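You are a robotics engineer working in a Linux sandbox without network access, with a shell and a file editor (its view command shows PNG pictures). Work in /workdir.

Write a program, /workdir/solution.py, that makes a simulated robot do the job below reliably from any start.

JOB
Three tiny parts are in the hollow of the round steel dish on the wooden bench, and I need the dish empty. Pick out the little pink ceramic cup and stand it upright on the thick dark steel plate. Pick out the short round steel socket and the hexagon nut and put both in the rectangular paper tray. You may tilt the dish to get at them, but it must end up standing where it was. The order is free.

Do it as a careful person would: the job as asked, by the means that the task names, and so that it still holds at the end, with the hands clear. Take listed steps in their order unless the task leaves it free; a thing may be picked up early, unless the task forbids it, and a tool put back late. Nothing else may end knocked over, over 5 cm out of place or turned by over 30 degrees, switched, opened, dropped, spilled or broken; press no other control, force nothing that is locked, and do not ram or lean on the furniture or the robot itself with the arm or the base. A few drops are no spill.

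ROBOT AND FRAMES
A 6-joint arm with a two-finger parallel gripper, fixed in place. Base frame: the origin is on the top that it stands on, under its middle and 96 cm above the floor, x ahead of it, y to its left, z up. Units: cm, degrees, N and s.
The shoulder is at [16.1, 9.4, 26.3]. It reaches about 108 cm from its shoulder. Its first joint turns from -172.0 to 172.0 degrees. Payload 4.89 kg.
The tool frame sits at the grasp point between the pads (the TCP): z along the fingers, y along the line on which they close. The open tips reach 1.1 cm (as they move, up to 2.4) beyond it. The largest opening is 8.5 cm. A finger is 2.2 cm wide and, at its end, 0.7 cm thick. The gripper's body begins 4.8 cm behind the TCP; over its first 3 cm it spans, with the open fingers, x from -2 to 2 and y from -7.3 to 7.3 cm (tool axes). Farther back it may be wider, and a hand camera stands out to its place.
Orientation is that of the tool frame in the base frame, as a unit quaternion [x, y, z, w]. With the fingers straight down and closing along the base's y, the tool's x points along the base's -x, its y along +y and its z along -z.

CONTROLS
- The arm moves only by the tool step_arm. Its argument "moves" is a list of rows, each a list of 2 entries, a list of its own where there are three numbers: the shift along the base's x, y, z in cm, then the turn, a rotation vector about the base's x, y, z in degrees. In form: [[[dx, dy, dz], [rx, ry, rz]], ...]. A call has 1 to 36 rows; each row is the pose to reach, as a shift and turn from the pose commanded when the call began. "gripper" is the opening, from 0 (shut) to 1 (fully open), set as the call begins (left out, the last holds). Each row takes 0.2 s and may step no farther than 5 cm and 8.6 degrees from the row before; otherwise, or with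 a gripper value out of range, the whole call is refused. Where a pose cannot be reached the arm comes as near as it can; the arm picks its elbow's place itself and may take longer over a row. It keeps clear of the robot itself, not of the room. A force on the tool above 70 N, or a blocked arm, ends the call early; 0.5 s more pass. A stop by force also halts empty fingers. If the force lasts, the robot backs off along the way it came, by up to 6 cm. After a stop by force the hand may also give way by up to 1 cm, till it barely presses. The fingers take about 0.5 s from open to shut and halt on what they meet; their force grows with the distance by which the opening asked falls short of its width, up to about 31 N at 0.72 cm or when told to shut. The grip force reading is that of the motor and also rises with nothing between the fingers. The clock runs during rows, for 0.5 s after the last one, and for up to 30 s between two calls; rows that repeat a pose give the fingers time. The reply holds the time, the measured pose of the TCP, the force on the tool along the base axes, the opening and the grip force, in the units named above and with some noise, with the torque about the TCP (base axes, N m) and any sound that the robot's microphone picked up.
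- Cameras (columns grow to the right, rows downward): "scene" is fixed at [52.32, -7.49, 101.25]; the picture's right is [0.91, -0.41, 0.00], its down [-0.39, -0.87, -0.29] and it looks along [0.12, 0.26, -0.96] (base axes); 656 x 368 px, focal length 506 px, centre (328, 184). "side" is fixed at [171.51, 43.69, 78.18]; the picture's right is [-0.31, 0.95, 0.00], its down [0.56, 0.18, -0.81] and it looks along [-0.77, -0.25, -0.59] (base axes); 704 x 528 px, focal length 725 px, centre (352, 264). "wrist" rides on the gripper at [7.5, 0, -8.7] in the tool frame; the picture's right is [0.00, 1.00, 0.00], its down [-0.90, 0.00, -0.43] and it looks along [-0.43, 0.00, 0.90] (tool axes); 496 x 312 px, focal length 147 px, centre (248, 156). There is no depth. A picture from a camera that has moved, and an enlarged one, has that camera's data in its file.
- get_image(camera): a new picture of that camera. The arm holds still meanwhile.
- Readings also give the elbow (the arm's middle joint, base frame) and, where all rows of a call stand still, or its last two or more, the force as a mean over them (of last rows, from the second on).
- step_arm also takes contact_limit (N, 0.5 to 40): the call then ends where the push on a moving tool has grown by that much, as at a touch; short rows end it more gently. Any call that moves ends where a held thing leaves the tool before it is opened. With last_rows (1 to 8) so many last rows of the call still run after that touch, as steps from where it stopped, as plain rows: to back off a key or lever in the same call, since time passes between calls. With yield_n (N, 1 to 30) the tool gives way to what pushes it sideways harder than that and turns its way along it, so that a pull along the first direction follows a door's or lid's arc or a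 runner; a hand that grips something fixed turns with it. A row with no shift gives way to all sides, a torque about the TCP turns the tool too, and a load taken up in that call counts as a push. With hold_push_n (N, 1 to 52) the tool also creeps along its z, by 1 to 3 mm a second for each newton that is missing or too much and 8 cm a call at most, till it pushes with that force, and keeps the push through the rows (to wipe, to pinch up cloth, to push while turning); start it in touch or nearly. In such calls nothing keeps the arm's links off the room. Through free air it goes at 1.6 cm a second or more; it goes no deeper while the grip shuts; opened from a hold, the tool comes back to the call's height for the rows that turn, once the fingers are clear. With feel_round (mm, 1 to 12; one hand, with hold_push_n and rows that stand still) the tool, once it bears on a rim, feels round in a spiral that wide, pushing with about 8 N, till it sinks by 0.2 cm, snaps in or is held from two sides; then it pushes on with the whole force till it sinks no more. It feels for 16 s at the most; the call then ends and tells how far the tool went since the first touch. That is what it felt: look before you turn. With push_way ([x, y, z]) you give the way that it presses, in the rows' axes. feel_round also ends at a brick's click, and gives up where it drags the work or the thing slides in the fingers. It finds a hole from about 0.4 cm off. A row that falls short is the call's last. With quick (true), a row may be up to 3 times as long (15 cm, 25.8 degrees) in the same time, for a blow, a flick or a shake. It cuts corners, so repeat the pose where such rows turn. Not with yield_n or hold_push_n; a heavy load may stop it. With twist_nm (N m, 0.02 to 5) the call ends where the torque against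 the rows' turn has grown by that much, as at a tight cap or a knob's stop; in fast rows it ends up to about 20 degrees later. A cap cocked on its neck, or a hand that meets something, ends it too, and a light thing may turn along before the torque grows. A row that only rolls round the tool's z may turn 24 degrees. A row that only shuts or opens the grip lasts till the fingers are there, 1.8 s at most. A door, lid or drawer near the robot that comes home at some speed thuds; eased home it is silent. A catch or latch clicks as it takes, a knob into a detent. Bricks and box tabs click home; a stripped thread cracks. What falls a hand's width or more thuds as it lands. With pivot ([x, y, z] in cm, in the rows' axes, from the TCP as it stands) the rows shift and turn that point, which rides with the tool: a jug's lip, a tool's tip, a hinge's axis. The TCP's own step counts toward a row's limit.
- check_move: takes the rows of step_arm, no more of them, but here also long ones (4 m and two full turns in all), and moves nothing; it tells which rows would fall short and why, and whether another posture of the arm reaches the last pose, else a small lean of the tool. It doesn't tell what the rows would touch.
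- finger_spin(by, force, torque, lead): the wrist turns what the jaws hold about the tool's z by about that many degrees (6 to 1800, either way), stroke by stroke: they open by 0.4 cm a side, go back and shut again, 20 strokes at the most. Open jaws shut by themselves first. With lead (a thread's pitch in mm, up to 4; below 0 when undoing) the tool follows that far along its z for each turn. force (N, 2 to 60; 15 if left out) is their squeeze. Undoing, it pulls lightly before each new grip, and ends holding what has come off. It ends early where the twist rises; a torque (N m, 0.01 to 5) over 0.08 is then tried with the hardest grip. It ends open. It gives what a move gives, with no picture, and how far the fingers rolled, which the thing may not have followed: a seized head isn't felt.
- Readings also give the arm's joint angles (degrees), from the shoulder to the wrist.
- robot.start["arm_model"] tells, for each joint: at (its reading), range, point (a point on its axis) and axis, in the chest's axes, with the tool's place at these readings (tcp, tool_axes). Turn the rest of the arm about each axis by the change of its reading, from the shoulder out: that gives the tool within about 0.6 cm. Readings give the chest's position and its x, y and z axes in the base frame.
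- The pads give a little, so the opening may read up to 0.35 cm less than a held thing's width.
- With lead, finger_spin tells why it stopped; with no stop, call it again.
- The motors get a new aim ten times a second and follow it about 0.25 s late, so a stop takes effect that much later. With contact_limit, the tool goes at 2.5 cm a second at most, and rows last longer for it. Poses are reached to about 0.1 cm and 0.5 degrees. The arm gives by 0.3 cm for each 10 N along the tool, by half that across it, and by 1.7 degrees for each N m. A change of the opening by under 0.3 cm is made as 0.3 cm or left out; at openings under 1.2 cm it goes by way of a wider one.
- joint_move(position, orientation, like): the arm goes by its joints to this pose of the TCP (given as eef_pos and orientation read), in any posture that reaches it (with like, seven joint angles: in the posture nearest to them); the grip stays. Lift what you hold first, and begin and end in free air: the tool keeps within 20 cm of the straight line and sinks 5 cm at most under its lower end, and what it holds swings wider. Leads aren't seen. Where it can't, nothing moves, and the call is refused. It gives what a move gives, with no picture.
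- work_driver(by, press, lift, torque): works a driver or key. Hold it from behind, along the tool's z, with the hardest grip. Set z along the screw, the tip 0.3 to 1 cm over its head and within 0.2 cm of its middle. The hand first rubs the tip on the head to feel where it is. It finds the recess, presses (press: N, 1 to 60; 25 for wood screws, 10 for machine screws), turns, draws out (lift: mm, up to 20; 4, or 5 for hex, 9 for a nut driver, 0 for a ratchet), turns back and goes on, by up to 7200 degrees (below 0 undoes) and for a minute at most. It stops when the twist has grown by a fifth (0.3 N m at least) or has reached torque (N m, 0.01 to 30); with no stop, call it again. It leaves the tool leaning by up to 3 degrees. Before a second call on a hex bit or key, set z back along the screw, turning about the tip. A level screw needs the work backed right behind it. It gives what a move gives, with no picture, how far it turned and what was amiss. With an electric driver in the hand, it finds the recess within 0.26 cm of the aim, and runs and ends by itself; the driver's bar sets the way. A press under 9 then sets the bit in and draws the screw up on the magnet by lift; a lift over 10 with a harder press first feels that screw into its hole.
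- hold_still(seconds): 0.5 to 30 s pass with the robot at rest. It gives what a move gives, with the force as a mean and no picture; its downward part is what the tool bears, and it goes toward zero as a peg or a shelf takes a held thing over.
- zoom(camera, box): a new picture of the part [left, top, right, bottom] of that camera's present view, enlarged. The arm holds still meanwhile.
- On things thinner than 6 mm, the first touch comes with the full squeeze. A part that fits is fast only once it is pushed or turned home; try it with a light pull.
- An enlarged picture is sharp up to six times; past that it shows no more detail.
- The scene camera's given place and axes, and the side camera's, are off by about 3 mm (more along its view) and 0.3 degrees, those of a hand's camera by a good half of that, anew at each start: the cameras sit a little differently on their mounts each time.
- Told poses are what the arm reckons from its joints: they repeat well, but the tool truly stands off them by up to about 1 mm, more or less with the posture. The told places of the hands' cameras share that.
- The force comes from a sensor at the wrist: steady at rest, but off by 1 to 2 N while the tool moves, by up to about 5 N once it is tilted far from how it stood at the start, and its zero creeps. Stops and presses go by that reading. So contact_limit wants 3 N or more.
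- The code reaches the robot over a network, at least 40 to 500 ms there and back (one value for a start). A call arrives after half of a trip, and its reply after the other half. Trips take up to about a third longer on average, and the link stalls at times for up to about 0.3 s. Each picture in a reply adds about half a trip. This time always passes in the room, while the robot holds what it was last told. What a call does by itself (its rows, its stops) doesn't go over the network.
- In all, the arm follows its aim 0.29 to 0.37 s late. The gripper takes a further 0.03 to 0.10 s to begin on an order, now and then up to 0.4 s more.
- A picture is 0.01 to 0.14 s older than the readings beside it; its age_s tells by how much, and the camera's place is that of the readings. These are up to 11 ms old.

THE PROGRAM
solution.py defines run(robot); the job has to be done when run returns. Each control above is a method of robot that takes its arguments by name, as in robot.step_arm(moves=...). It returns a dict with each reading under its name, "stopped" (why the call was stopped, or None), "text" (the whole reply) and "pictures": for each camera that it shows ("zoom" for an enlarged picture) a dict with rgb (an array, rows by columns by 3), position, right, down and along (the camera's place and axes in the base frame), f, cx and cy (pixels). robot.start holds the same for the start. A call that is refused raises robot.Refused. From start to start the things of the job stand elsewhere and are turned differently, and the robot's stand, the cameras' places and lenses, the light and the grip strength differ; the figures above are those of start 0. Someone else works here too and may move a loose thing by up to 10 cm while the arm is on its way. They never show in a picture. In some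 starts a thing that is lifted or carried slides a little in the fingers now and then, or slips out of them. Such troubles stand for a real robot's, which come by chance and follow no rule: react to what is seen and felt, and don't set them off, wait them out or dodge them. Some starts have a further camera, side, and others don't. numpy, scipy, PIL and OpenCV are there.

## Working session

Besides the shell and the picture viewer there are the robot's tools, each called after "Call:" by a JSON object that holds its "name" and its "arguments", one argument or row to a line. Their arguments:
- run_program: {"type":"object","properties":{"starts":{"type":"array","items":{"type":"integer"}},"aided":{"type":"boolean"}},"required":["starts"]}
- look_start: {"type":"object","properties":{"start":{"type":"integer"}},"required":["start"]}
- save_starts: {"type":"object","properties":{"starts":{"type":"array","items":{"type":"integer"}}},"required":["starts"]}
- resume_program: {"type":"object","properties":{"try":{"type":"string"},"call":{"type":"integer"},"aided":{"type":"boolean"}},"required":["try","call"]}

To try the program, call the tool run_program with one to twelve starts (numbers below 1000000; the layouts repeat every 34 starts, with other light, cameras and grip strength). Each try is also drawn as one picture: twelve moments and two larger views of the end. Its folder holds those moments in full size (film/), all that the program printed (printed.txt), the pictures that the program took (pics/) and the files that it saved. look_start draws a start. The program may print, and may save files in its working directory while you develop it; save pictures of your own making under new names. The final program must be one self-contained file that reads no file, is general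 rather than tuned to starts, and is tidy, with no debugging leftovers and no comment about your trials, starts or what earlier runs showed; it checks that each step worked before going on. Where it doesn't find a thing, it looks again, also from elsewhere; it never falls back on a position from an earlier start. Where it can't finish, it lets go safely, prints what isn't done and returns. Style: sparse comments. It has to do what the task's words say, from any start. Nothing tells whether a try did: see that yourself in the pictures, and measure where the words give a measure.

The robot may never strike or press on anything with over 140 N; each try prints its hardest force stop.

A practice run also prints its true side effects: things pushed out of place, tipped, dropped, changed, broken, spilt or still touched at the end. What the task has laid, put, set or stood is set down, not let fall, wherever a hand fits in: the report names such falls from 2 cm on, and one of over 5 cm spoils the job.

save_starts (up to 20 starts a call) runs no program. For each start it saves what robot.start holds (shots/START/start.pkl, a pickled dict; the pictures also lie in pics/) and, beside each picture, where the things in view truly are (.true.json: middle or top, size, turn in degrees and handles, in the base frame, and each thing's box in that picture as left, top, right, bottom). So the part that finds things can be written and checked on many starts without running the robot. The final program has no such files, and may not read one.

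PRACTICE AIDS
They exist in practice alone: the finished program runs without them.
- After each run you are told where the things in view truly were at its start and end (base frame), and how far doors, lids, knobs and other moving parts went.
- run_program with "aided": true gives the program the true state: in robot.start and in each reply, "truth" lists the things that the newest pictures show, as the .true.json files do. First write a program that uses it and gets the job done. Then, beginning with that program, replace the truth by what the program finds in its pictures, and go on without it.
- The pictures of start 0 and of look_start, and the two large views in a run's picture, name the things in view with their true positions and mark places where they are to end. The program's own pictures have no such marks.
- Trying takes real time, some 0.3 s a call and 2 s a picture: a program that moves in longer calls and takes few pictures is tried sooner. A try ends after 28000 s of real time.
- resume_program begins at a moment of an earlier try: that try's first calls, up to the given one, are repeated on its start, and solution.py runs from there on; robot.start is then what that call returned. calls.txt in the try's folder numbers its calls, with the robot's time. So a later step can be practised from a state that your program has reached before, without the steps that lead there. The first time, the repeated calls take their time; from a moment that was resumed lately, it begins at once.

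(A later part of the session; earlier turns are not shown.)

```bash
cd /workdir && cat p_job.py | head -330
```

```text
FLOORS = {"dish": DISH_FLOOR[1], "plate": PLATE_TOP, "tray": TRAY_FLOOR, "bench": 0.0}
TARGETS = {"cup": "plate", "socket": "tray", "nut": "tray"}
HOVER, WALL_GAP = 10.5, 0.8
HOLDER_FOUND, HOLDER_SEEN, PART_SEEN = 0.43, 0.3, 0.22
JUG_FOUND, JUG_SEEN = 0.42, 0.25


class Bench:
    """What is known to stand on the bench."""

    def __init__(self):
        self.z, self.jug = None, None
        self.holders, self.parts = {}, {}
        self.sides, self.walls, self.first_views = [], [], []

    def holder_of(self, point):
        return next((k for k, place in self.holders.items() if beyond(k, point, place) < -0.3), "bench")

    def kinds_in(self, holder):
        return [kind for kind, part in self.parts.items() if self.holder_of(part.foot) == holder]

    def done(self, kind):
        return kind in self.kinds_in(TARGETS[kind]) and not (kind == "cup" and self.parts[kind].lying)

    def bare(self, cells, margin):
        """Which cells of a grid lie this far from the edges and the holders, on wood that had no marks."""
        wood = np.max([ndimage.minimum_filter(view.read(view.wood, cells), 3) for view in self.first_views], axis=0)
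        gaps = [offset - cells @ n for n, offset in self.sides]
        gaps += [beyond(kind, cells, place) for kind, place in self.holders.items()]
        if self.jug is not None:
            gaps.append(np.linalg.norm(cells - self.jug, axis=-1) - 9)
        return (wood > 0.5) & (np.min(gaps, axis=0) > margin)

    def room(self, pose, width, skip=None):
        """The least gap between the hand and what rises from the bench."""
        points = pose[:3] + hand_points(width) @ tool_axes(pose[3:]).T
        height, gaps = points[:, 2] - self.z, []
        for kind, place in self.holders.items():
            out = beyond(kind, points, place)
            if kind == "plate":
                gaps.append(np.maximum(out, 8 * (height - PLATE_TOP) + 1))
            else:
                top = DISH_RIM[1] if kind == "dish" else TRAY_TOP
                inner_wall = np.interp(height, [FLOORS[kind], top], [-1.25, -0.3])
                gaps.append(np.max([inner_wall - out, out - 0.15, height - top], axis=0))
        for part in self.parts.values():
            if part.kind != skip:
                gaps.append(np.maximum(part.distance(points), points[:, 2] - part.foot[2] - 2 * part.rise))
        if self.jug is not None:
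            # The slope makes up for the handle, whose side isn't known.
            gaps.append(np.maximum((flat_distance(points.T, self.jug) - 7) / 3, height - JUG_RIM[1]))
        return np.min(gaps)

    def wall_gap(self, pose, links):
        hand = pose[:3] + hand_points(FULL_OPEN) @ tool_axes(pose[3:]).T
        return min((offset - max((hand @ n).max(), *(centre @ n + radius for centre, radius in links))
                    for n, offset in self.walls), default=np.inf)


@dataclass
class Hold:
    """A part in the fingers, with its middle and axes in the tool frame."""
    kind: str
    grasp: np.ndarray
    width: float
    middle: np.ndarray
    axes: np.ndarray

    @classmethod
    def of(cls, part, grasp, width=1.8):
        rotation = tool_axes(grasp[3:])
        return cls(part.kind, grasp, width, (part.middle - grasp[:3]) @ rotation, part.axes @ rotation)

    @property
    def opening(self):
        return round(self.width + 1.1, 1)

    @property
    def upright_pitch(self):
        """The hand's pitch at which the part would stand; None if it can't be stood from this grip."""
        x, y, z = self.axes[2]
        pitch = np.degrees(np.arctan2(-x, -z))
        return pitch if abs(y) < 0.3 and abs(pitch) < 52 else None

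    def resting(self, spot, angles):
        """The pose at which the part, or else the hand, meets the ground at this spot."""
        rotation, (end, radius) = tool_axes(angles), SHAPES[self.kind][0][0]
        middle, steep = rotation @ self.middle, min(abs(rotation[2] @ self.axes[2]), 1)
        part_below = radius * np.sqrt(1 - steep ** 2) - end * steep - middle[2]
        hand_below = -(hand_points(self.width) @ rotation[2]).min()
        return np.r_[(spot - middle)[:2], spot[2] + max(part_below, hand_below), angles]


def grasp_pose(part, heading, pitch, shift):
    """The pads' lowest corner stays just off the ground, and their overlap is centred on the part."""
    gap, tilt = 0.15 + 0.12 * part.rise, np.radians(abs(pitch)) + 1e-6
    bite = part.rise + 0.15 - gap
    ahead = min(bite / np.sin(tilt), 2.2) / np.cos(tilt) / 2 - bite * np.tan(tilt)
    side = 1 if pitch >= 0 else -1
    corner = part.foot + gap * UP + (shift - side * ahead) * unit(heading)
    if part.kind == "cup" and part.lying:
        corner -= 0.3 * (unit(part.yaw) @ unit(heading)) * unit(heading)
    return np.r_[corner - tool_axes([heading, pitch, 0]) @ [1.1 * side, 0, TIP], heading, pitch, 0]


def identify(views, kinds, feet, sure):
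    """The parts that the views show at any of these points, each place given to its best match."""
    found = {}
    fits = [part for kind in kinds for part in candidates(views, kind, feet)]
    for part in sorted(fits, key=lambda p: -p.belief):
        if part.belief > sure and part.kind not in found and all(p.distance(part.foot) > 0.4 for p in found.values()):
            found[part.kind] = part
    return found


class Job:
    def __init__(self, robot):
        self.robot, self.arm, self.bench = robot, Arm(robot), Bench()
        self.mount = View(robot.start["pictures"]["wrist"]), self.arm.pose[:3], self.arm.rotation
        self.lens_error, self.hold = np.zeros(3), None
        self.last_held, self.missed_at, self.fallen = {}, {}, set()

    # Moving

    def posture_gap(self, pose):
        links = self.arm.links(pose)
        return self.bench.wall_gap(pose, links) if links else -np.inf

    def way_to(self, goal):
        """The lowest way that keeps off everything, as a list of poses; None if there is none."""
        bench, here, width = self.bench, self.arm.pose, round(self.arm.width, 1)
        room = min(1.8, bench.room(here, width) - 0.2, bench.room(goal, width) - 0.2)
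        gap = min(WALL_GAP - 0.4, self.posture_gap(here) - 0.3)
        for level in bench.z + np.array([HOVER, 14, 20, 26]):
            way = [raised(p, level) for p in (here, goal) if p[2] < level - 0.5] + [goal]
            poses = [p for a, b in zip([here] + way, way) for p in self.arm.path(a, b, 3)]
            if all(bench.room(p, width) >= room for p in poses) and all(self.posture_gap(p) >= gap for p in poses[::2]):
                return way
        return None

    def feasible(self, options, width, skip=None):
        """The options (cost, pose) that leave hand and arm room, cheapest first."""
        rated = [(cost + 1.5 * max(0, 1 - room), pose) for cost, pose in options
                 if (room := self.bench.room(pose, width, skip)) > -0.15]
        rated.sort(key=lambda option: option[0])
        return (option for option in rated if self.posture_gap(option[1]) > WALL_GAP)

    def approach(self, options, width, skip=None):
        """Go to the best option, or hover over it if it lies low; None if there is no way to any."""
        for _, pose in itertools.islice(self.feasible(options, width, skip), 40):
            way = self.way_to(raised(pose, max(pose[2], self.bench.z + HOVER)))
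            if way and self.arm.can_pass(*way, pose):
                for point in way:
                    self.go(point, 2.5 if self.hold else 3.5)
                return pose
        return None

    def reach(self, pose, stride, **options):
        """False if the hand met something on the way."""
        arrived = self.arm.move(pose, stride, **options)
        if self.hold:
            self.last_held[self.hold.kind] = self.arm.pose[:3]
            if self.arm.width < 0.5:
                self.fallen.add(self.hold.kind)
                self.hold = None
                raise Trouble("it slipped from the fingers")
        if self.arm.blocked:
            self.bench.walls = [(n, offset - 2) for n, offset in self.bench.walls]
            raise Trouble("the arm met something")
        return arrived

    def go(self, pose, stride, **options):
        if not self.reach(pose, stride, **options):
            raise Trouble("a move was cut short")

    def rise(self):
        if self.arm.pose[2] < self.bench.z + HOVER - 0.5:
            self.reach(raised(self.arm.pose, self.bench.z + HOVER), 1.5)

    # Looking

    def picture(self, point=None, radius=None):
        """A wrist picture, enlarged round the point if a radius is given."""
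        rotation = self.arm.rotation
        if radius is None:
            view = View(self.robot.get_image(camera="wrist")["pictures"]["wrist"])
        else:
            first, tcp, axes = self.mount
            point = tcp + axes @ ((point[:3] - self.arm.pose[:3]) @ rotation)
            half = max(radius * first.scale(point), 20)
            middle = np.clip(first.project(point), 8, first.size - 8)
            box = np.clip([middle - half, middle + half], 0, first.size)
            view = View(self.robot.zoom(camera="wrist", box=[int(v) for v in box.flat])["pictures"]["zoom"])
        view.eye += rotation @ self.lens_error
        return view

    def look(self, point, radius=None, others=(), height=22, back=4, apart=7):
        """Take a picture of this place from a stand that differs from the other views'."""
        out, point, options = self.arm.azimuth(point), np.r_[point[:2], self.bench.z + 1], []
        for pitch, roll in itertools.product((0, 10, 20, 30, 40, -12, -24), (0, -12, 12, -24, 24)):
            rotation = tool_axes([out, pitch, roll])
            for side, behind, above in itertools.product((-4, 4, 0, -9, 9), (0, 5, 10, 16, 24, -6, -12), (0, 5, 12)):
                lens = point + side * unit(out + 90) - (back + behind) * unit(out) + (height + above) * UP
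                x, y, z = (point - lens) @ rotation
                if 0 < -x / z < 0.36 and abs(y / z) < 0.5 and all(flat_distance(lens, v.eye) > apart for v in others):
                    cost = 0.1 * (abs(abs(side) - 4) + abs(behind) + above) + 0.02 * (abs(pitch) + abs(roll))
                    pose = np.r_[lens - rotation @ LENS, out, pitch, roll]
                    if pose[2] > self.bench.z + HOVER and self.bench.room(pose, FULL_OPEN) > 1.5:
                        options.append((cost + 0.002 * flat_distance(pose, self.arm.pose), pose))
        if self.approach(options, FULL_OPEN) is None:
            raise Unreachable("there is no stand to look from")
        return self.picture(point, radius)

    def look_round(self, point, radius, count, **options):
        """Pictures from so many stands, or at least from two."""
        views = []
        while len(views) < count:
            try:
                views.append(self.look(point, radius, views, **options))
            except Unreachable:
                if len(views) < 2:
                    raise
                break
        return views

    def scene(self):
        return View(self.robot.get_image(camera="scene")["pictures"]["scene"])

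    def map_bench(self, views):
        bench = self.bench
        bench.first_views = views
        bench.sides, walls = find_bench(views, bench.z, bench.holders["dish"])
        bench.walls = [(n, offset) for n, offset in walls if offset - self.arm.hub @ n > 15]
        score, jug = find_jug(views, bench.holders)
        bench.jug = jug if score > JUG_SEEN else None
        return score, jug

    def find_dish(self):
        """Find the dish, and by it the height of the bench; returns the wide views taken."""
        bench, views = self.bench, [View(self.robot.start["pictures"]["scene"])]
        centre = views[0].cast(views[0].centre, 0)
        for turn in (15, -15, 0, None):
            score, dish = best(find_holder("dish", [view], centre, 70, range(-20, 13, 4)) for view in views[-2:])
            if score > HOLDER_FOUND:
                bench.z, bench.holders["dish"] = dish[2], dish
                self.map_bench(views)
                if self.arm.pose[2] < bench.z + 20:
                    self.go(raised(self.arm.pose, bench.z + 21), 3.5)
                self.arm.grip(FULL_OPEN)
                views.append(self.look(dish, height=33))
                self.calibrate(views[-1])
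                close = self.look_round(dish, 12, 2, height=28)
                score, dish = best(fit_holder("dish", close, dish + [0, 0, dz, 0], True) for dz in (-3, -1.5, 0, 1.5))
                if score > HOLDER_FOUND:
                    bench.z, bench.holders["dish"] = dish[2], dish
                    return views
            if turn is not None:
                out = self.arm.azimuth(centre) + turn
                self.go(np.r_[self.arm.hub + 55 * unit(out) + 30 * UP, out, 15, 0], 3.5)
                views += [self.scene(), self.picture()]
        raise Trouble("the dish was not found")

    def calibrate(self, view):
        score, error = lens_error(view, self.arm.pose[:3], self.arm.rotation)
        if score > 0.4:
            self.lens_error += error
            view.eye += self.arm.rotation @ error

    def find(self, kind, views):
        """Find a holder and confirm it from above; the views taken on the way are added to those given."""
        bench, dish = self.bench, self.bench.holders["dish"]
        for turn in (0, 180, 90, None):
            score, place = best(find_holder(kind, [view], dish, 70, [bench.z], bench.holders) for view in views)
            if score > HOLDER_FOUND:
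                views += [self.look(place, height=35, back=14), self.scene()]
                score, place = fit_holder(kind, views[-2:-1], place)
                if score > HOLDER_FOUND:
                    bench.holders[kind] = place
                    return
            if turn is not None:
                views += [self.look(dish[:3] + 15 * unit(self.arm.azimuth(dish) + turn), height=38), self.scene()]
        raise Trouble(f"the {kind} was not found")

    def survey(self):
        views = self.find_dish()
        for kind in ("tray", "plate"):
            self.map_bench(views)
            self.find(kind, views)
        score, jug = self.map_bench(views)
        if score < JUG_FOUND:
            with suppress(Unreachable):
                self.map_bench(views + [self.look(jug, height=38, back=8)])

    def track(self, kind, views):
        """Find a holder again near where it was; returns how far it is from there."""
        bench, old = self.bench, self.bench.holders[kind]
        guesses = [old, find_holder(kind, views, old, 12, [bench.z])[1]]
        score, place = best(fit_holder(kind, views, guess) for guess in guesses)
        if score < HOLDER_SEEN:
            return np.inf
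        turn = wrap(place[3] - old[3], 180)
        if flat_distance(old, place) > 1:
            for part in (bench.parts[k] for k in bench.kinds_in(kind)):
                part.foot = place[:3] + Rotation.from_euler("z", turn, degrees=True).apply(part.foot - old[:3])
        bench.holders[kind] = place
        return flat_distance(old, place) + 0.05 * abs(turn)

    def inspect(self, holder, kinds, sure=PART_SEEN):
        """Look into a holder from two stands, and from a third if a part that should be there isn't seen."""
        bench, expected = self.bench, self.bench.kinds_in(holder)
        views = [self.look(bench.holders[holder], 10.5)]
        if self.track(holder, views) > 3:
            self.track(holder, [self.picture()])
            views = [self.look(bench.holders[holder], 10.5)]
        for _ in range(2):
            views.append(self.look(bench.holders[holder], 10.5, views))
            self.track(holder, views[-2:])
            place = bench.holders[holder]
            feet = grid(place[:3] + FLOORS[holder] * UP, 9, 0.3).reshape(-1, 3)
            feet = feet[beyond(holder, feet, place) < (-0.3 if holder == "plate" else -1.5)]
            found = identify(views, {*kinds, *expected}, feet, sure)
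            if all(kind in found for kind in expected):
                break
        bench.parts = {kind: part for kind, part in bench.parts.items() if kind not in expected} | found
        return found

    def new_spots(self, views, centre, radius):
        """Points of the open bench where something has come to lie on bare wood."""
```

```bash
cd /workdir && cat p_job.py | tail -n +331; cat t_spy.py; cat dev.py tr.sh t19.py
```

```text
        bench, cells = self.bench, grid(np.r_[centre[:2], self.bench.z], radius, 0.3)
        wood = [ndimage.minimum_filter(view.read(view.wood, cells + 0.6 * UP), 3) for view in views]
        feet = cells[bench.bare(cells, -0.7) & (np.max(wood, axis=0) < 0.5)]
        gaps = [radius - flat_distance(feet.T, centre)] + [part.distance(feet) - 0.5 for part in bench.parts.values()]
        return feet[np.min(gaps, axis=0) > 0]

    def scan(self, kind, centre):
        """Look for a part on the open bench: widely first, then closely at the likeliest spots."""
        views = self.look_round(centre, 19, 3, height=28, apart=11)
        guesses, checked = candidates(views, kind, self.new_spots(views, centre, 21)), []
        for guess in sorted(guesses, key=lambda part: -part.belief):
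            if guess.belief > 0.7 * PART_SEEN and all(flat_distance(guess.foot, spot) > 3 for spot in checked):
                checked.append(guess.foot)
                with suppress(Unreachable):
                    views = self.look_round(guess.foot, 6, 3)
                    if found := identify(views, [kind], self.new_spots(views, guess.foot, 4), PART_SEEN):
                        return found
        return {}

    def locate(self, kind):
        """Look where the part was last, then in all holders, then round them."""
        bench, known = self.bench, self.bench.parts.get(kind)
        near = known.foot if known else self.last_held.get(kind, bench.holders["dish"][:3])
        places = [(-0.3 if known else 8, "bench", near)]
        for holder, place in bench.holders.items():
            distance = beyond(holder, near, place)
            places += [(distance, holder, place), (distance + 30, "bench", place)]
        for _, holder, place in sorted(places, key=lambda p: p[0]):
            with suppress(Unreachable):
                if holder == "bench":
                    bench.parts.pop(kind, None)
                    bench.parts.update(self.scan(kind, place))
                else:
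                    self.inspect(holder, [k for k in TARGETS if k == kind or k not in bench.parts])
                if kind in bench.kinds_in(holder):
                    return bench.parts[kind]
        return None

    def measure_hold(self):
        """See whether the part has slid in the fingers; returns by how much."""
        hold, tcp, rotation = self.hold, self.arm.pose[:3], self.arm.rotation
        if hold.kind == "nut":
            return 0
        views = [self.picture(tcp + rotation @ hold.middle, 4.5)]

        def changed(down, ahead, tilt):
            turn = Rotation.from_euler("y", tilt, degrees=True).as_matrix()
            return hold.middle - down * rotation[2] + [ahead, 0, 0], hold.axes @ turn.T

        def score(change, blur):
            middle, axes = changed(*change)
            doubt = 0.01 * abs(change[0]) + 0.5 * change[1] ** 2 + 0.0015 * abs(change[2])
            return likeness(views, hold.kind, tcp + rotation @ middle, axes @ rotation.T, blur) - doubt

        guesses = [np.array([down, 0, tilt]) for down in np.arange(-0.6, 2.5, 0.2) for tilt in (-20, -10, 0, 10, 20)]
        guesses.sort(key=lambda change: -score(change, 0.08))
        match, (down, _, tilt) = best(climb(lambda c: score(c, 0.04), guess, [0.1, 0.1, 4]) for guess in guesses[:4])
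        if match < PART_SEEN:
            return 0
        down, tilt = down * (abs(down) > 0.5), tilt * (abs(tilt) > 8)
        hold.middle, hold.axes = changed(down, 0, tilt)
        return abs(down) + 0.05 * abs(tilt)

    # Handling

    def plate_options(self, hold):
        """Spots beside the weld bead."""
        place = self.bench.holders["plate"]
        for u, v, turn in itertools.product(np.linspace(-6, 6, 9), (-2.5, 2.5), (0, -25, 25, -60, 60, -90, 90)):
            spot = place[:3] + u * unit(place[3]) + v * unit(place[3] + 90) + PLATE_TOP * UP
            if hold.upright_pitch is not None:
                angles = [self.arm.azimuth(spot) + turn, hold.upright_pitch, 0]
                yield 0.004 * abs(turn) + 0.012 * u * u, hold.resting(spot, angles)

    def tray_options(self, hold):
        place, now = self.bench.holders["tray"], self.arm.pose[3]
        out, pitch = self.arm.azimuth(place), hold.grasp[4] if abs(hold.grasp[4]) < 20 else 0
        shifts = [u * unit(place[3]) + v * unit(place[3] + 90) for u in (-2.4, 0, 2.4) for v in (-1.8, 0, 1.8)]
        shifts = [s for s in shifts if all(p.distance(place[:3] + s) > 1.7 for p in self.bench.parts.values())]
        leans = [(0, 0)] + [(lean, way) for lean in (9, 17, 25) for way in (90, 135, 180, 225, 270)]
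        for (lean, way), heading in itertools.product(leans, place[3] + np.arange(0, 360, 30)):
            turn = np.radians(out + way - heading)
            angles = [heading, lean * np.cos(turn) if lean else pitch, lean * np.sin(turn)]
            pose = hold.resting(place[:3] + TRAY_FLOOR * UP, angles)
            cost = 0.03 * lean + 0.002 * abs(wrap(heading - out)) + 0.001 * abs(wrap(heading - now))
            for shift in shifts:
                yield cost + 0.3 * (not shift.any()), pose + np.r_[shift, 0, 0, 0]

    def bench_options(self, hold):
        """Free spots to stand the cup on, or else to lay it in line with the arm, for a better grip."""
        cells, pitch = grid(self.bench.holders["dish"][:3], 42, 1), hold.upright_pitch
        for spot in cells[::4, ::4][self.bench.bare(cells, 7)[::4, ::4]]:
            out, radius = self.arm.azimuth(spot), flat_distance(spot, self.arm.hub)
            for turn in (0, -45, 45, -90, 90) if 42 < radius < 75 else ():
                angles = [out + turn, pitch or 0, 0]
                if pitch is not None or abs(tool_axes(angles) @ hold.axes[2] @ unit(out)) > 0.8:
                    cost = 0.03 * abs(radius - 56) + 0.02 * flat_distance(spot, hold.grasp) + 0.003 * abs(turn)
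                    yield cost, hold.resting(spot, angles)

    def grip_cost(self, part, heading, pitch):
        """What is left to do with a part after it has been taken this way."""
        if part.kind != "cup":
            return 0.02 * abs(pitch) if abs(pitch) < 25 else np.inf
        hold = Hold.of(part, grasp_pose(part, heading, pitch, 0))
        option = next(self.feasible(self.plate_options(hold), hold.opening, "cup"), None)
        if option:
            return 0.02 * abs(pitch) + option[0]
        return 0.02 * abs(pitch) + (np.inf if not part.lying else 6 if hold.upright_pitch is None else 3)

    def grasp_options(self, part, endwise):
        out, costs = self.arm.azimuth(part.foot), {}
        if part.lying:
            turns = (90, 270) if endwise else (0, 180)
            pitches = (0, 12, -12, 22, -22) + (() if endwise else (40, 46, -45, -52, -58))
        else:
            turns, pitches = range(0, 360, 10), (0, 8, 16, 24, 31, 37, 42, -8, -16)
        for turn, pitch in itertools.product(turns, pitches):
            heading, key = part.yaw + turn, (turn * part.lying, pitch)
            if key not in costs:
                costs[key] = self.grip_cost(part, heading, pitch)
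            skew = abs(wrap(turn - 30, 60)) * (part.kind == "nut" and not part.lying)
            for shift in (0, -0.3, 0.3, -0.6, 0.6) if costs[key] < np.inf else ():
                cost = costs[key] + 0.002 * abs(wrap(heading - out)) + 0.015 * skew + 0.9 * abs(shift)
                yield cost, grasp_pose(part, heading, pitch, shift)

    def pick(self, part):
        arm, length = self.arm, -2 * SHAPES[part.kind][0][0][0]
        for endwise, width, spare in [(False, 1.8, 1.5), (False, 1.8, 0.8)] + [(True, length, 1.0)] * part.lying:
            arm.grip(width + spare)
            grasp = self.approach(self.grasp_options(part, endwise), round(width + spare, 1), part.kind)
            if grasp is not None:
                break
        else:
            raise Trouble("there is no room for the fingers")
        # A part that is found again just where it was missed is only hidden from the hand.
        hidden = part.kind in self.missed_at and flat_distance(self.missed_at.pop(part.kind), part.foot) < 0.4
        for above in (2 * part.rise + 1.5, 0):
            self.go(raised(grasp, grasp[2] + above), 1, contact_limit=4)
            view = self.picture(part.middle, 4)
            seen = fit_part([view], part)
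            shift = np.linalg.norm(view.project(seen.middle) - view.project(part.middle)) / view.scale(part.middle)
            if seen.score > 0.6 * PART_SEEN and shift < 0.5:
                grasp[:3] += (seen.foot - part.foot) @ arm.rotation[:, 1] * arm.rotation[:, 1]
            elif not hidden:
                self.missed_at[part.kind] = part.foot
                raise Trouble("it is not seen where it was")
        arm.grip(0)
        if not width - 0.5 < arm.width < width + 0.4:
            raise Trouble("the fingers missed it")
        self.hold = Hold.of(part, arm.pose, round(arm.width, 1))
        self.hold.middle[1] = 0
        del self.bench.parts[part.kind]
        self.rise()
        if self.measure_hold() > 1:
            raise Trouble("it slid in the fingers")

    def put(self):
        hold, holder = self.hold, TARGETS[self.hold.kind]
        for _ in range(5):
            pose = self.approach((self.plate_options if holder == "plate" else self.tray_options)(hold), hold.opening)
            if pose is None:
                break
            slid = self.measure_hold()
            moved = self.track(holder, [self.picture(self.bench.holders[holder], 15)])
            if moved == np.inf:
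                self.track(holder, [self.look(self.bench.holders[holder], height=28)])
            if moved < 0.4 and not slid and self.set_down(pose):
                return
        pose = self.approach(self.bench_options(hold), hold.opening) if holder == "plate" else None
        if pose is None or not self.set_down(pose):
            raise Trouble("it could not be set down")

    def set_down(self, pose):
        """Lower the part until it is felt to rest, and let go; False if that isn't at about the right height."""
        arm, hold = self.arm, self.hold
        rests = (self.reach(raised(pose, pose[2] + 2.1), 1, contact_limit=4)
                 and not self.reach(raised(pose, pose[2] - 2), 0.25, contact_limit=3))
        if rests:
            spot, axis = arm.pose[:3] + arm.rotation @ hold.middle, arm.rotation @ hold.axes[2]
            spot[2] = self.bench.z + FLOORS[self.bench.holder_of(spot)]
            arm.move(raised(arm.pose, arm.pose[2] + 0.12))
            arm.grip(hold.opening)
            self.hold = None
            self.last_held[hold.kind] = spot
            self.fallen.discard(hold.kind)
            self.bench.parts[hold.kind] = Part(hold.kind, spot, bearing(axis), bool(axis[2] < 0.7))
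        self.rise()
        if rests:
            arm.grip(FULL_OPEN)
        return rests

    def let_go(self):
        """Put a held part back where it was taken, and get the open hand clear."""
        for _ in range(3):
            try:
                if self.hold:
                    self.rise()
                    pose = self.approach([(0, self.hold.grasp)], self.hold.opening)
                    self.set_down(self.arm.pose if pose is None else pose)
                else:
                    self.arm.grip(max(self.arm.width + 0.8, 2.9))
                    self.rise()
                    self.arm.grip(FULL_OPEN)
                if not self.hold:
                    return
            except Trouble:
                continue
        raise Trouble("the hand could not be freed")

    def is_due(self, kind, tries):
        """A part that fell into its place is taken up once more and set down, if the fingers fit."""
        return tries < 8 if not self.bench.done(kind) else kind in self.fallen and tries < 4

    def work(self):
        bench, tries = self.bench, dict.fromkeys(TARGETS, 0)
        self.survey()
        for _ in range(3):
            while due := [kind for kind in TARGETS if self.is_due(kind, tries[kind])]:
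                kind = min(due, key=lambda k: tries[k] // 3)
                try:
                    part = self.locate(kind)
                    if part is None:
                        tries[kind] += 3
                        raise Trouble("it was not found")
                    if self.is_due(kind, tries[kind]):
                        self.pick(part)
                        self.put()
                        if bench.done(kind):
                            self.inspect(TARGETS[kind], [kind])
                except Trouble as trouble:
                    print(f"The {kind}: {trouble}.")
                    self.let_go()
                tries[kind] += 1
            if not self.inspect("dish", TARGETS, 0.28):
                break


def run(robot):
    job = Job(robot)
    try:
        job.work()
    except (Trouble, robot.Refused) as trouble:
        print(f"Stopped: {trouble}.")
    left = [kind for kind in TARGETS if not job.bench.done(kind)]
    print(f"Not in place: {', '.join(left)}." if left else "Done.")


import pickle,sys,time,traceback
LOG=[];OUT=open('trace.txt','w')
NAME={'cup':'ceramic nozzle','socket':'socket','nut':'nut'}
def log(*a): print(*a,file=OUT,flush=True)
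def both(*a): log(*a); print(*a)
class Spy:
    def __init__(s,r): s.r=r; s.start=r.start; s.Refused=r.Refused; s.T={t['name']:t for t in r.start.get('truth',[])}; s.rel=None; s.job=None; s.n=0; s.rng=np.random.default_rng(int(r.start['pictures']['scene']['rgb'].sum()))
    def __getattr__(s,n):
        def f(**kw):
            fr=sys._getframe(1); tag=[]
            while fr and fr.f_code.co_name!='work': tag.append(fr.f_code.co_name); fr=fr.f_back
            tag='/'.join(t for t in tag[::-1] if t not in ('g','go','reach','move','rest','picture')); held=s.job.hold and NAME[s.job.hold.kind]
            r=None
            if n=='step_arm' and held and DROP.get(s.job.hold.kind) and tag.startswith('put/approach') and len(kw['moves'])>4:
                DROP[s.job.hold.kind]-=1; M=kw['moves']; k=int(s.rng.integers(1,len(M)-1)); both('DROP',held,k,len(M))
                s.r.step_arm(moves=M[:k]); p0,r0=np.array(M[k-1][0]),Rotation.from_rotvec(M[k-1][1],degrees=True)
                s.r.step_arm(moves=[[(np.array(m[0])-p0).tolist(),(Rotation.from_rotvec(m[1],degrees=True)*r0.inv()).as_rotvec(degrees=True).tolist()] for m in M[k:k+3]],gripper=(s.job.hold.width+.5)/8.5)
                r=s.r.step_arm(moves=[[[0,0,0],[0,0,0]]]*6,gripper=0); r['stopped']='dropped'
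            if r is None: r=getattr(s.r,n)(**kw)
            s.n+=1
            if n=='check_move':
                if 'fall short' in r['text']: log('  check_move short',tag,r['text'][:150].replace('\n',' '))
                return r
            for t in r.get('truth',[]):
                o=s.T.get(t['name'])
                if o and 'size' in t and t['name']!=held and np.linalg.norm(np.array(o['centre'])-t['centre'])>.4:
                    m=f"MOVED {t['name']} {o['centre']} -> {t['centre']} tilt {t['tilt']} in {tag} tcp {r.get('eef_pos')}"; log(m); print(m[:120])
                s.T[t['name']]=t
            if n=='step_arm':
                rel=None
                if held and held in s.T:
                    rel=Rotation.from_quat(r['orientation']).inv().apply(np.array(s.T[held]['centre'])-r['eef_pos']).round(2)
                    if s.rel is not None and 'grip' not in tag and np.linalg.norm(rel-s.rel)>.35: both('SLIDE',held,tag,s.rel,rel,'at',s.T[held]['centre'],'tilt',s.T[held]['tilt'],'w',r['grip_width'])
                s.rel=rel
                extra=[l for l in r['text'].split('\n')[11:] if 'chest' not in l and 'joints allow' not in l and 'stopped' not in l]
                ang=(Rotation.from_matrix(Rotation.from_quat(r['orientation']).as_matrix()*[-1,1,-1]).as_euler('ZYX',degrees=True)*[1,-1,1]).round()
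                log(s.n,r['time'],tag,r['eef_pos'],ang,r['force'],r['grip_width'],(r['stopped'] or '')[:90],extra or '',rel if rel is not None else '',s.T[held]['tilt'] if held in s.T else '')
                if any(w in r['text'] for w in ('blocked','leant','thud')): print('!!',tag,r['stopped'],extra)
            if r.get('pictures'):
                log(s.n,'pic',len(LOG),tag); LOG.append(dict(tag=tag,pics=r['pictures'],truth=dict(s.T),pose=s.job.arm.pose,width=s.job.arm.width,err=s.job.lens_error,hold=s.job.hold and dict(vars(s.job.hold)),z=s.job.bench.z))
            return r
        return f
def _short(r):
    if isinstance(r,Part): return f'{r.kind}({r.score:.2f} {r.foot.round(2)} y{r.yaw:.0f} {"L" if r.lying else "U"})'
    if isinstance(r,dict): return {k:_short(v) for k,v in r.items()}
    if isinstance(r,(tuple,list)): return [_short(v) for v in r]
    if isinstance(r,np.ndarray): return r.round(2).tolist()
    return round(float(r),2) if isinstance(r,(float,np.floating)) else r if isinstance(r,(str,bool,type(None))) else '.'
def _logged(f,name,only=None):
    def g(*a,**k):
        t=time.process_time(); r=f(*a,**k)
        if not only or sys._getframe(1).f_code.co_name in only: log('   >',name,[x for x in a if isinstance(x,str)] or '',_short(r),'%.1fs'%(time.process_time()-t))
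        return r
    return g
for _n in ('find_jug','lens_error','find_bench','candidates'): globals()[_n]=_logged(globals()[_n],_n)
fit_part=_logged(fit_part,'fit_part',('pick',)); best=_logged(best,'best',('track','find_dish','find','measure_hold')); fit_holder=_logged(fit_holder,'fit_holder',('find',))
for _n in ('track','inspect','approach','measure_hold','scan'): setattr(Job,_n,_logged(getattr(Job,_n),_n))
_init=Job.__init__
def _init2(self,robot): robot.job=self; _init(self,robot)
Job.__init__=_init2
_run=run
def run(robot):
    try: _run(Spy(robot))
    except Exception: print(traceback.format_exc()[-900:])
    finally: pickle.dump(LOG,open('log.pkl','wb')); OUT.close()
import pickle,glob,json,os,time
import numpy as np
for f in ('p_arm.py','p_view.py','p_find.py','p_part.py','p_job.py'):
    if os.path.exists(f): exec(compile(open(f).read(),f,'exec'))
from sheet import sheet
NZ='ceramic nozzle'; PL='thick steel plate'; TR='paper tray'; DI='steel parts dish'
def shot(i):
    s=pickle.load(open(f'shots/{i}/start.pkl','rb'));T={}
    for f in glob.glob(f'shots/{i}/pics/*.true.json'):
        for t in json.load(open(f))['things']: T[t['name']]=t
    y=T['nut']['yaw']; z0=round(T['nut']['foot_top_z'][0]-1.4,1)
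    d=np.array(T[NZ]['centre'])+3*unit(y)-2*unit(y+90)
    tr=dict(dish=np.r_[d[:2],z0,0],plate=np.r_[T[PL]['centre'][:2],z0,T[PL]['yaw']],tray=np.r_[T[TR]['centre'][:2],z0,T[TR]['yaw']])
    return s,T,tr
def logs(pat):
    for f in sorted(glob.glob(f'runs/{pat}/log.pkl')):
        L=pickle.load(open(f,'rb')); i=int(f.split('start')[1].split('/')[0])
        for e in L: e['view']=View(list(e['pics'].values())[0])
        yield i,L
def bgr(v): return np.ascontiguousarray(v.rgb[...,::-1]).clip(0,255).astype(np.uint8)
def gray(a): return cv2.cvtColor((np.clip(a,0,1)*255).astype(np.uint8),cv2.COLOR_GRAY2BGR)

NAME={'cup':NZ,'socket':'socket','nut':'nut'}
def clogs(pat):
    for i,L in logs(pat):
        e=L[0]; sc,err=lens_error(e['view'],e['pose'][:3],tool_axes(e['pose'][3:]))
        for e in L:
            if 'scene' not in e['pics'] and e['tag']!='end': e['view'].eye+=tool_axes(e['pose'][3:])@err
        yield i,L
def draw(v,outs,scale=2):
    im=cv2.resize(bgr(v),None,fx=scale,fy=scale,interpolation=cv2.INTER_CUBIC)
    for (P,S),col in outs:
        for p,s in zip(P,S):
            if np.linalg.norm(s)>0:
                a,b=(((v.project(q)+.5)*scale-.5)*16 for q in (p-.3*s,p+.3*s)); cv2.line(im,tuple(map(int,a)),tuple(map(int,b)),col,1,cv2.LINE_AA,4)
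    return im
from PIL import Image
def scene0(d):
    j=json.load(open(d+'/pics/000_scene.json')); j['rgb']=np.array(Image.open(d+'/pics/000_scene.png').convert('RGB')); return j
def jugtruth(T):
    y=T['nut']['yaw']; d=np.array(T[NZ]['centre'])+3*unit(y)-2*unit(y+90); return d+35*unit(y)-4.4*unit(y+90)
#!/bin/bash
# tr.sh run N : condensed trace after first DROP/slip
grep -A${3:-400} -m1 "${4:-DROP}" runs/$1/trace.txt | grep -v "look\|> best\|> track\|approach  \[\|let_go\|candidates\|pic [0-9]" | sed 's/stopped in row \([0-9]*\): the force on the tool changed.*po /TOUCH\1 /; s/  */ /g' | cut -c1-190 | head -${2:-40}
from dev import *
import sys
def show(pat,tagpart,n,name='socket',skip=0):
  ims=[]
  for i,L in logs(pat):
    for k,e in enumerate(L):
        if tagpart in e['tag'] and 'scene' not in e['pics']:
            if skip: skip-=1; continue
            v=e['view']; v.eye+=tool_axes(e['pose'][3:])@e['err']; c=np.array(e['truth'][name]['centre']); im=bgr(v); p=v.project(c).astype(int)
            cv2.circle(im,tuple(map(int,p)),int(2.2*v.scale(c)),(0,255,0),1); cv2.putText(im,str(k),(5,20),0,.6,(0,255,255),2); ims.append(im)
            if len(ims)==n: return ims
  return ims
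if __name__=='__main__':
  ims=show('018_start115','scan',3)+show('018_start115','scan',3,skip=6)+show('018_start132','scan',3,skip=3)
  cv2.imwrite('tmp/a.png',np.vstack([np.hstack(ims[k:k+3]) for k in range(0,len(ims),3)]))
```

```bash
cd /workdir && ls runs | tail -50 | tr '\n' ' '; echo; ./tr.sh 018_start115 60; grep -h "> scan\|> candidates" runs/018_start115/trace.txt | tail -30 | cut -c1-260
```

```text
010_start14 010_start17 010_start20 010_start21 010_start22 010_start24 010_start25 010_start26 011_start1 011_start2 011_start28 011_start31 011_start32 011_start4 011_start6 011_start7 011_start8 011_start9 012_start34 012_start36 012_start37 012_start39 012_start44 012_start46 012_start48 012_start52 017_start125 017_start132 017_start146 017_start182 017_start184 017_start199 017_start214 017_start227 017_start233 017_start44 017_start48 017_start52 018_start103 018_start104 018_start106 018_start108 018_start111 018_start115 018_start120 018_start126 018_start132 018_start182 018_start184 018_start214 
DROP socket 14 18
SLIDE socket put/approach [-0.12 0.02 1.32] [-7.59 0.41 9.72] at [61.4, 15.4, -7.1] tilt 90 w 0.0
68 138.3 put/approach [54.96, 11.23, 2.56] [30. 0. -0.] [0.3, 0.7, -0.2] 0.0 dropped [-7.59 0.41 9.72] 90
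 > inspect ['tray'] {} 2.6s
 > scan ['socket'] {} 5.6s
 > inspect ['dish'] {'nut': 'nut(0.40 [79.52 17.01 -6.55] y28 U)'} 2.8s
 > scan ['socket'] {} 7.9s
 > inspect ['plate'] {'cup': 'cup(0.51 [93.43 27.09 -6.75] y0 U)'} 7.8s
 > scan ['socket'] {'socket': 'socket(0.27 [91.53 33.62 -7.95] y98 L)'} 9.2s
 > scan ['socket'] {'socket': 'socket(0.26 [91.59 34.04 -7.95] y8 L)'} 9.0s
 > inspect ['dish'] {'nut': 'nut(0.38 [79.53 17.02 -6.55] y31 U)'} 2.7s
205 353.1 pick/grip [85.9, 17.11, 6.31] [15. 0. -0.] [-0.1, 0.8, 0.1] 3.28 
207 357.3 pick/approach [79.58, 17.02, 2.57] [61. 0. -0.] [0.6, 0.2, 0.3] 3.28 
 > approach ['nut'] [79.53, 17.02, -3.96, 61.28, 0.0, 0.0] 0.5s
208 360.4 pick [79.5, 16.99, -1.75] [61. 0. -0.] [0.0, 0.2, 0.7] 3.28 
 > fit_part nut(0.37 [79.51 16.9 -6.55] y31 U) 0.1s
210 363.6 pick [79.52, 16.97, -3.98] [61. 0. -0.] [-0.3, 0.3, 0.4] 3.28 
 > fit_part nut(0.29 [79.49 16.9 -6.55] y50 U) 0.1s
212 366.3 pick/grip [79.53, 16.97, -3.97] [61. -0. 0.] [0.0, 0.0, 1.0] 1.66 
213 368.5 pick/rise [79.59, 16.99, 2.47] [61. -0. 0.] [-0.1, 0.1, -0.1] 0.0 stopped in row 7: the held thing left the tool; the commanded pose is now the measured one [0.13 1.77 8.68] 0
 > inspect ['dish'] {'nut': 'nut(0.50 [77.84 17.71 -6.55] y45 U)'} 3.1s
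222 385.3 pick/grip [83.94, 24.68, 6.34] [15. 0. -0.] [-0.1, -0.1, 0.3] 3.31 
224 388.4 pick/approach [78.05, 17.81, 2.6] [25. 16. 0.] [0.0, 1.1, 0.1] 3.28 
 > approach ['nut'] [78.05, 17.8, -3.75, 385.13, 16.0, 0.0] 0.4s
225 391.5 pick [78.04, 17.82, -1.65] [25. 16. -0.] [-0.3, 0.4, 0.1] 3.28 
 > fit_part nut(0.41 [77.76 17.66 -6.55] y41 U) 0.1s
227 394.6 pick [78.06, 17.77, -3.73] [25. 16. 0.] [-0.6, 0.5, 0.3] 3.28 
 > fit_part nut(0.34 [77.74 17.66 -6.55] y49 U) 0.1s
229 397.4 pick/grip [78.05, 17.77, -3.74] [25. 16. 0.] [-0.5, 0.3, 0.3] 1.66 
230 400.0 pick/rise [78.04, 17.79, 2.56] [25. 16. 0.] [-0.3, 0.7, -0.5] 1.66 [0.92 0.02 2.3 ] 1
 > measure_hold . 0.0s
232 405.0 put/approach [53.46, 11.2, 2.58] [30. 16. -0.] [0.1, 0.9, -0.1] 1.66 [0.96 0.05 2.3 ] 1
 > measure_hold . 0.0s
234 409.9 put/set_down [53.46, 11.21, -2.68] [31. 16. -0.] [-0.1, 0.6, 0.2] 1.66 [ 1. -0.04 2.34] 0
235 413.5 put/set_down [53.45, 11.2, -4.72] [31. 16. -0.] [-0.6, 0.6, 1.3] 1.66 TOUCH13 [ 0.98 -0.04 2.3 ] 0
236 415.0 put/set_down [53.46, 11.21, -4.61] [30. 16. 0.] [-0.6, 0.6, 0.3] 1.58 [ 0.99 -0.05 2.31] 0
237 416.8 put/set_down/grip [53.46, 11.21, -4.62] [30. 16. -0.] [-0.4, 0.6, 0.7] 2.84 [ 1.02 -0.05 2.39] 0
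238 419.4 put/set_down/rise [53.45, 11.21, 2.58] [30. 16. -0.] [-0.2, 0.6, -0.2] 2.84 
239 421.4 put/set_down/grip [53.45, 11.2, 2.57] [30. 16. -0.] [-0.4, 0.7, -0.3] 8.53 
 > inspect ['tray'] {'nut': 'nut(0.54 [53.11 11.01 -7.55] y0 U)'} 3.0s
 > inspect ['plate'] {'cup': 'cup(0.57 [93.43 27.01 -6.75] y0 U)', 'socket': 'socket(0.28 [92.04 28.86 -6.75] y142 L)'} 12.4s
255 457.6 pick/grip [94.73, 18.01, 9.47] [17. 20. 0.] [-0.2, 1.3, -0.2] 3.28 
257 461.7 pick/approach [91.62, 29.25, 2.55] [-38. 0. 0.] [-0.1, -0.3, 0.3] 3.28 
 > approach ['socket'] [91.56, 29.23, -4.09, 322.44, 0.0, 0.0] 0.0s
258 464.4 pick [91.53, 29.22, -0.85] [-38. 0. 0.] [0.0, 0.0, 0.3] 3.28 
 > fit_part socket(0.13 [91.9 29.39 -6.75] y188 L) 0.1s
 > inspect ['plate'] {'cup': 'cup(0.56 [93.43 27.03 -6.75] y0 U)', 'socket': 'socket(0.28 [92.05 28.89 -6.75] y142 L)'} 15.4s
272 499.4 pick/grip [94.67, 18.0, 9.5] [17. 20. -0.] [-0.1, 1.7, -0.1] 3.31 
274 503.4 pick/approach [91.58, 29.23, 2.55] [-38. 0. 0.] [0.0, 0.0, 0.0] 3.31 
 > approach ['socket'] [91.58, 29.25, -4.09, 322.43, 0.0, 0.0] 0.1s
275 506.2 pick [91.67, 29.23, -0.83] [-37. -0. -0.] [-0.3, 0.5, 0.5] 3.31 
 > fit_part socket(0.09 [92.01 28.93 -6.75] y188 L) 0.1s
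277 509.7 pick [91.49, 29.26, -4.11] [-37. 0. 0.] [-0.1, 0.4, 0.5] 3.31 
 > fit_part socket(0.06 [92.38 29.03 -6.75] y174 L) 0.1s
279 512.2 pick/grip [91.49, 29.26, -4.11] [-37. 0. 0.] [0.0, 0.3, 0.6] 0.0 
 > inspect ['plate'] {'cup': 'cup(0.57 [93.43 27. -6.75] y0 U)', 'socket': 'socket(0.27 [92.05 28.86 -6.75] y143 L)'} 13.3s
292 544.8 pick/grip [94.79, 17.95, 9.36] [17. 20. -0.] [-0.1, 1.1, 0.1] 3.31 
294 548.9 pick/approach [91.58, 29.21, 2.6] [-37. 0. -0.] [-0.2, -0.1, 0.3] 3.28 
 > approach ['socket'] [91.57, 29.22, -4.09, 322.61, 0.0, 0.0] 0.0s
295 551.7 pick [91.53, 29.24, -0.8] [-37. -0. 0.] [-0.2, 0.1, 0.7] 3.28 
   > candidates ['socket'] ['socket(0.10 [59.84 16.17 -7.95] y-2 U)', 'socket(0.05 [57.68 16.23 -7.95] y43 U)', 'socket(0.11 [57.95 16.83 -7.95] y121 L)', 'socket(0.13 [56.86 18.08 -7.95] y119 L)'] 1.0s
   > scan ['socket'] {} 7.9s
   > candidates ['socket'] ['socket(0.11 [93.73 25.35 -6.75] y10 U)', 'socket(0.09 [91.66 27.33 -6.75] y15 U)', 'socket(0.24 [92.21 28.81 -6.75] y21 L)', 'socket(0.20 [93.6  20.85 -6.75] y8 L)'] 1.6s
   > candidates ['cup'] ['cup(0.51 [93.43 27.09 -6.75] y0 U)', 'cup(0.05 [92.26 27.32 -6.75] y0 U)', 'cup(0.12 [93.74 26.96 -6.75] y5 L)', 'cup(0.10 [94.11 28.41 -6.75] y67 L)'] 2.5s
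   > candidates ['socket'] ['socket(0.24 [76.   31.9  -7.95] y50 U)', 'socket(0.17 [87.93 31.96 -7.95] y16 U)', 'socket(0.22 [75.42 32.17 -7.95] y136 L)', 'socket(0.27 [88.35 32.34 -7.95] y43 L)'] 2.4s
   > candidates ['socket'] ['socket(0.14 [75.95 31.99 -7.95] y37 U)', 'socket(0.04 [75.55 31.03 -7.95] y-18 U)', 'socket(0.10 [75.91 32.47 -7.95] y90 L)', 'socket(0.10 [75.27 31.89 -7.95] y-18 L)'] 1.1s
   > candidates ['socket'] ['socket(0.14 [87.96 32.15 -7.95] y4 U)', 'socket(0.09 [90.76 34.4  -7.95] y14 U)', 'socket(0.27 [91.53 33.62 -7.95] y98 L)', 'socket(0.15 [88.46 32.04 -7.95] y-4 L)'] 1.0s
   > scan ['socket'] {'socket': 'socket(0.27 [91.53 33.62 -7.95] y98 L)'} 9.2s
   > candidates ['socket'] ['socket(0.26 [87.95 31.93 -7.95] y-3 U)', 'socket(0.11 [81.56 36.14 -7.95] y-1 U)', 'socket(0.24 [88.35 32.38 -7.95] y51 L)', 'socket(0.40 [93.48 20.5  -7.95] y94 L)'] 1.7s
   > candidates ['socket'] ['socket(0.09 [93.   19.62 -7.95] y34 U)', 'socket(0.06 [93.16 20.98 -7.95] y13 U)', 'socket(0.21 [93.21 20.16 -7.95] y98 L)', 'socket(0.05 [91.81 24.13 -7.95] y58 L)'] 1.0s
   > candidates ['socket'] ['socket(0.11 [87.96 32.03 -7.95] y12 U)', 'socket(0.09 [91.15 34.33 -7.95] y-17 U)', 'socket(0.15 [88.41 32.13 -7.95] y1 L)', 'socket(0.26 [91.59 34.04 -7.95] y8 L)'] 0.9s
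   > scan ['socket'] {'socket': 'socket(0.26 [91.59 34.04 -7.95] y8 L)'} 9.0s
   > candidates ['nut'] ['nut(0.38 [79.53 17.02 -6.55] y31 U)', 'nut(0.07 [81.63 14.83 -6.55] y6 U)', 'nut(0.19 [78.74 25.04 -6.55] y116 L)', 'nut(0.21 [81.71 14.2  -6.55] y96 L)'] 1.1s
   > candidates ['nut'] ['nut(0.50 [77.84 17.71 -6.55] y45 U)', 'nut(0.07 [81.63 14.94 -6.55] y10 U)', 'nut(0.20 [76.58 17.   -6.55] y41 L)', 'nut(0.20 [78.86 25.09 -6.55] y113 L)'] 1.1s
   > candidates ['nut'] ['nut(0.54 [53.11 11.01 -7.55] y0 U)', 'nut(0.16 [55.54 18.04 -7.55] y37 U)', 'nut(0.23 [51.6  10.47 -7.55] y28 L)', 'nut(0.19 [54.28 11.27 -7.55] y14 L)'] 0.5s
   > candidates ['socket'] ['socket(0.11 [93.72 25.36 -6.75] y11 U)', 'socket(0.09 [91.67 27.32 -6.75] y0 U)', 'socket(0.24 [92.22 28.82 -6.75] y21 L)', 'socket(0.24 [92.22 28.82 -6.75] y20 L)'] 1.3s
   > candidates ['cup'] ['cup(0.52 [93.43 27.1  -6.75] y0 U)', 'cup(0.05 [92.26 27.29 -6.75] y0 U)', 'cup(0.11 [93.72 26.97 -6.75] y6 L)', 'cup(0.09 [94.04 28.45 -6.75] y69 L)'] 1.7s
   > candidates ['socket'] ['socket(0.14 [92.16 28.23 -6.75] y17 U)', 'socket(0.10 [90.86 32.57 -6.75] y11 U)', 'socket(0.28 [92.04 28.86 -6.75] y142 L)', 'socket(0.22 [91.76 32.7  -6.75] y8 L)'] 2.2s
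   > candidates ['cup'] ['cup(0.57 [93.43 27.01 -6.75] y0 U)', 'cup(0.57 [93.42 27.01 -6.75] y0 U)', 'cup(0.28 [93.87 27.62 -6.75] y231 L)', 'cup(0.19 [93.24 26.79 -6.75] y231 L)'] 3.0s
   > candidates ['socket'] ['socket(0.11 [93.73 25.36 -6.75] y13 U)', 'socket(0.09 [92.48 28.67 -6.75] y30 U)', 'socket(0.23 [92.21 28.78 -6.75] y21 L)', 'socket(0.19 [92.12 29.59 -6.75] y4 L)'] 1.6s
   > candidates ['cup'] ['cup(0.54 [93.43 27.1  -6.75] y0 U)', 'cup(0.05 [92.27 27.28 -6.75] y0 U)', 'cup(0.11 [93.71 26.98 -6.75] y5 L)', 'cup(0.09 [93.98 28.46 -6.75] y72 L)'] 2.3s
   > candidates ['socket'] ['socket(0.14 [92.16 28.23 -6.75] y17 U)', 'socket(0.09 [92.   25.38 -6.75] y34 U)', 'socket(0.28 [92.05 28.89 -6.75] y142 L)', 'socket(0.19 [91.59 33.17 -6.75] y5 L)'] 2.2s
   > candidates ['cup'] ['cup(0.56 [93.43 27.03 -6.75] y0 U)', 'cup(0.56 [93.43 27.03 -6.75] y0 U)', 'cup(0.28 [93.84 27.58 -6.75] y231 L)', 'cup(0.17 [93.25 26.88 -6.75] y228 L)'] 3.5s
   > candidates ['socket'] ['socket(0.11 [93.72 25.33 -6.75] y13 U)', 'socket(0.08 [91.67 27.38 -6.75] y35 U)', 'socket(0.24 [92.22 28.77 -6.75] y21 L)', 'socket(0.20 [93.58 20.81 -6.75] y9 L)'] 1.4s
   > candidates ['cup'] ['cup(0.52 [93.43 27.08 -6.75] y0 U)', 'cup(0.05 [92.27 27.29 -6.75] y0 U)', 'cup(0.11 [93.48 26.95 -6.75] y2 L)', 'cup(0.10 [94.12 28.42 -6.75] y65 L)'] 2.4s
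   > candidates ['socket'] ['socket(0.14 [92.15 28.2  -6.75] y6 U)', 'socket(0.11 [93.72 25.33 -6.75] y12 U)', 'socket(0.27 [92.05 28.86 -6.75] y143 L)', 'socket(0.20 [93.58 20.81 -6.75] y9 L)'] 1.5s
   > candidates ['cup'] ['cup(0.57 [93.43 27.   -6.75] y0 U)', 'cup(0.17 [92.93 26.26 -6.75] y0 U)', 'cup(0.28 [93.87 27.58 -6.75] y231 L)', 'cup(0.18 [93.18 26.79 -6.75] y227 L)'] 2.4s
   > candidates ['cup'] ['cup(-0.00 [80.29 14.27 -6.55] y0 U)', 'cup(-0.00 [81.79 14.27 -6.55] y0 U)', 'cup(0.00 [80.29 14.27 -6.55] y0 L)', 'cup(-0.00 [81.79 14.27 -6.55] y0 L)'] 1.1s
   > candidates ['nut'] ['nut(0.07 [81.51 18.83 -6.55] y6 U)', 'nut(0.07 [81.16 14.92 -6.55] y-4 U)', 'nut(0.20 [78.6  25.   -6.55] y117 L)', 'nut(0.19 [81.94 14.24 -6.55] y98 L)'] 0.7s
   > candidates ['socket'] ['socket(0.06 [85.39 21.09 -6.55] y23 U)', 'socket(0.06 [82.9  23.53 -6.55] y23 U)', 'socket(0.15 [85.47 22.26 -6.55] y127 L)', 'socket(0.11 [82.78 20.39 -6.55] y40 L)'] 0.7s
```

```bash
cd /workdir && grep -c "> scan" runs/*/trace.txt | grep -v ":0"
```

```text
runs/010_start20/trace.txt:2
runs/011_start2/trace.txt:2
runs/012_start34/trace.txt:4
runs/012_start36/trace.txt:14
runs/012_start37/trace.txt:2
runs/012_start39/trace.txt:7
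runs/012_start44/trace.txt:4
runs/012_start46/trace.txt:4
runs/012_start48/trace.txt:6
runs/017_start132/trace.txt:24
runs/017_start182/trace.txt:8
runs/017_start184/trace.txt:10
runs/017_start227/trace.txt:2
runs/017_start233/trace.txt:2
runs/017_start48/trace.txt:56
runs/018_start103/trace.txt:3
runs/018_start104/trace.txt:2
runs/018_start106/trace.txt:1
runs/018_start108/trace.txt:1
runs/018_start111/trace.txt:1
runs/018_start115/trace.txt:4
runs/018_start126/trace.txt:1
runs/018_start132/trace.txt:6
runs/018_start182/trace.txt:4
runs/018_start184/trace.txt:1
runs/018_start214/trace.txt:1
```

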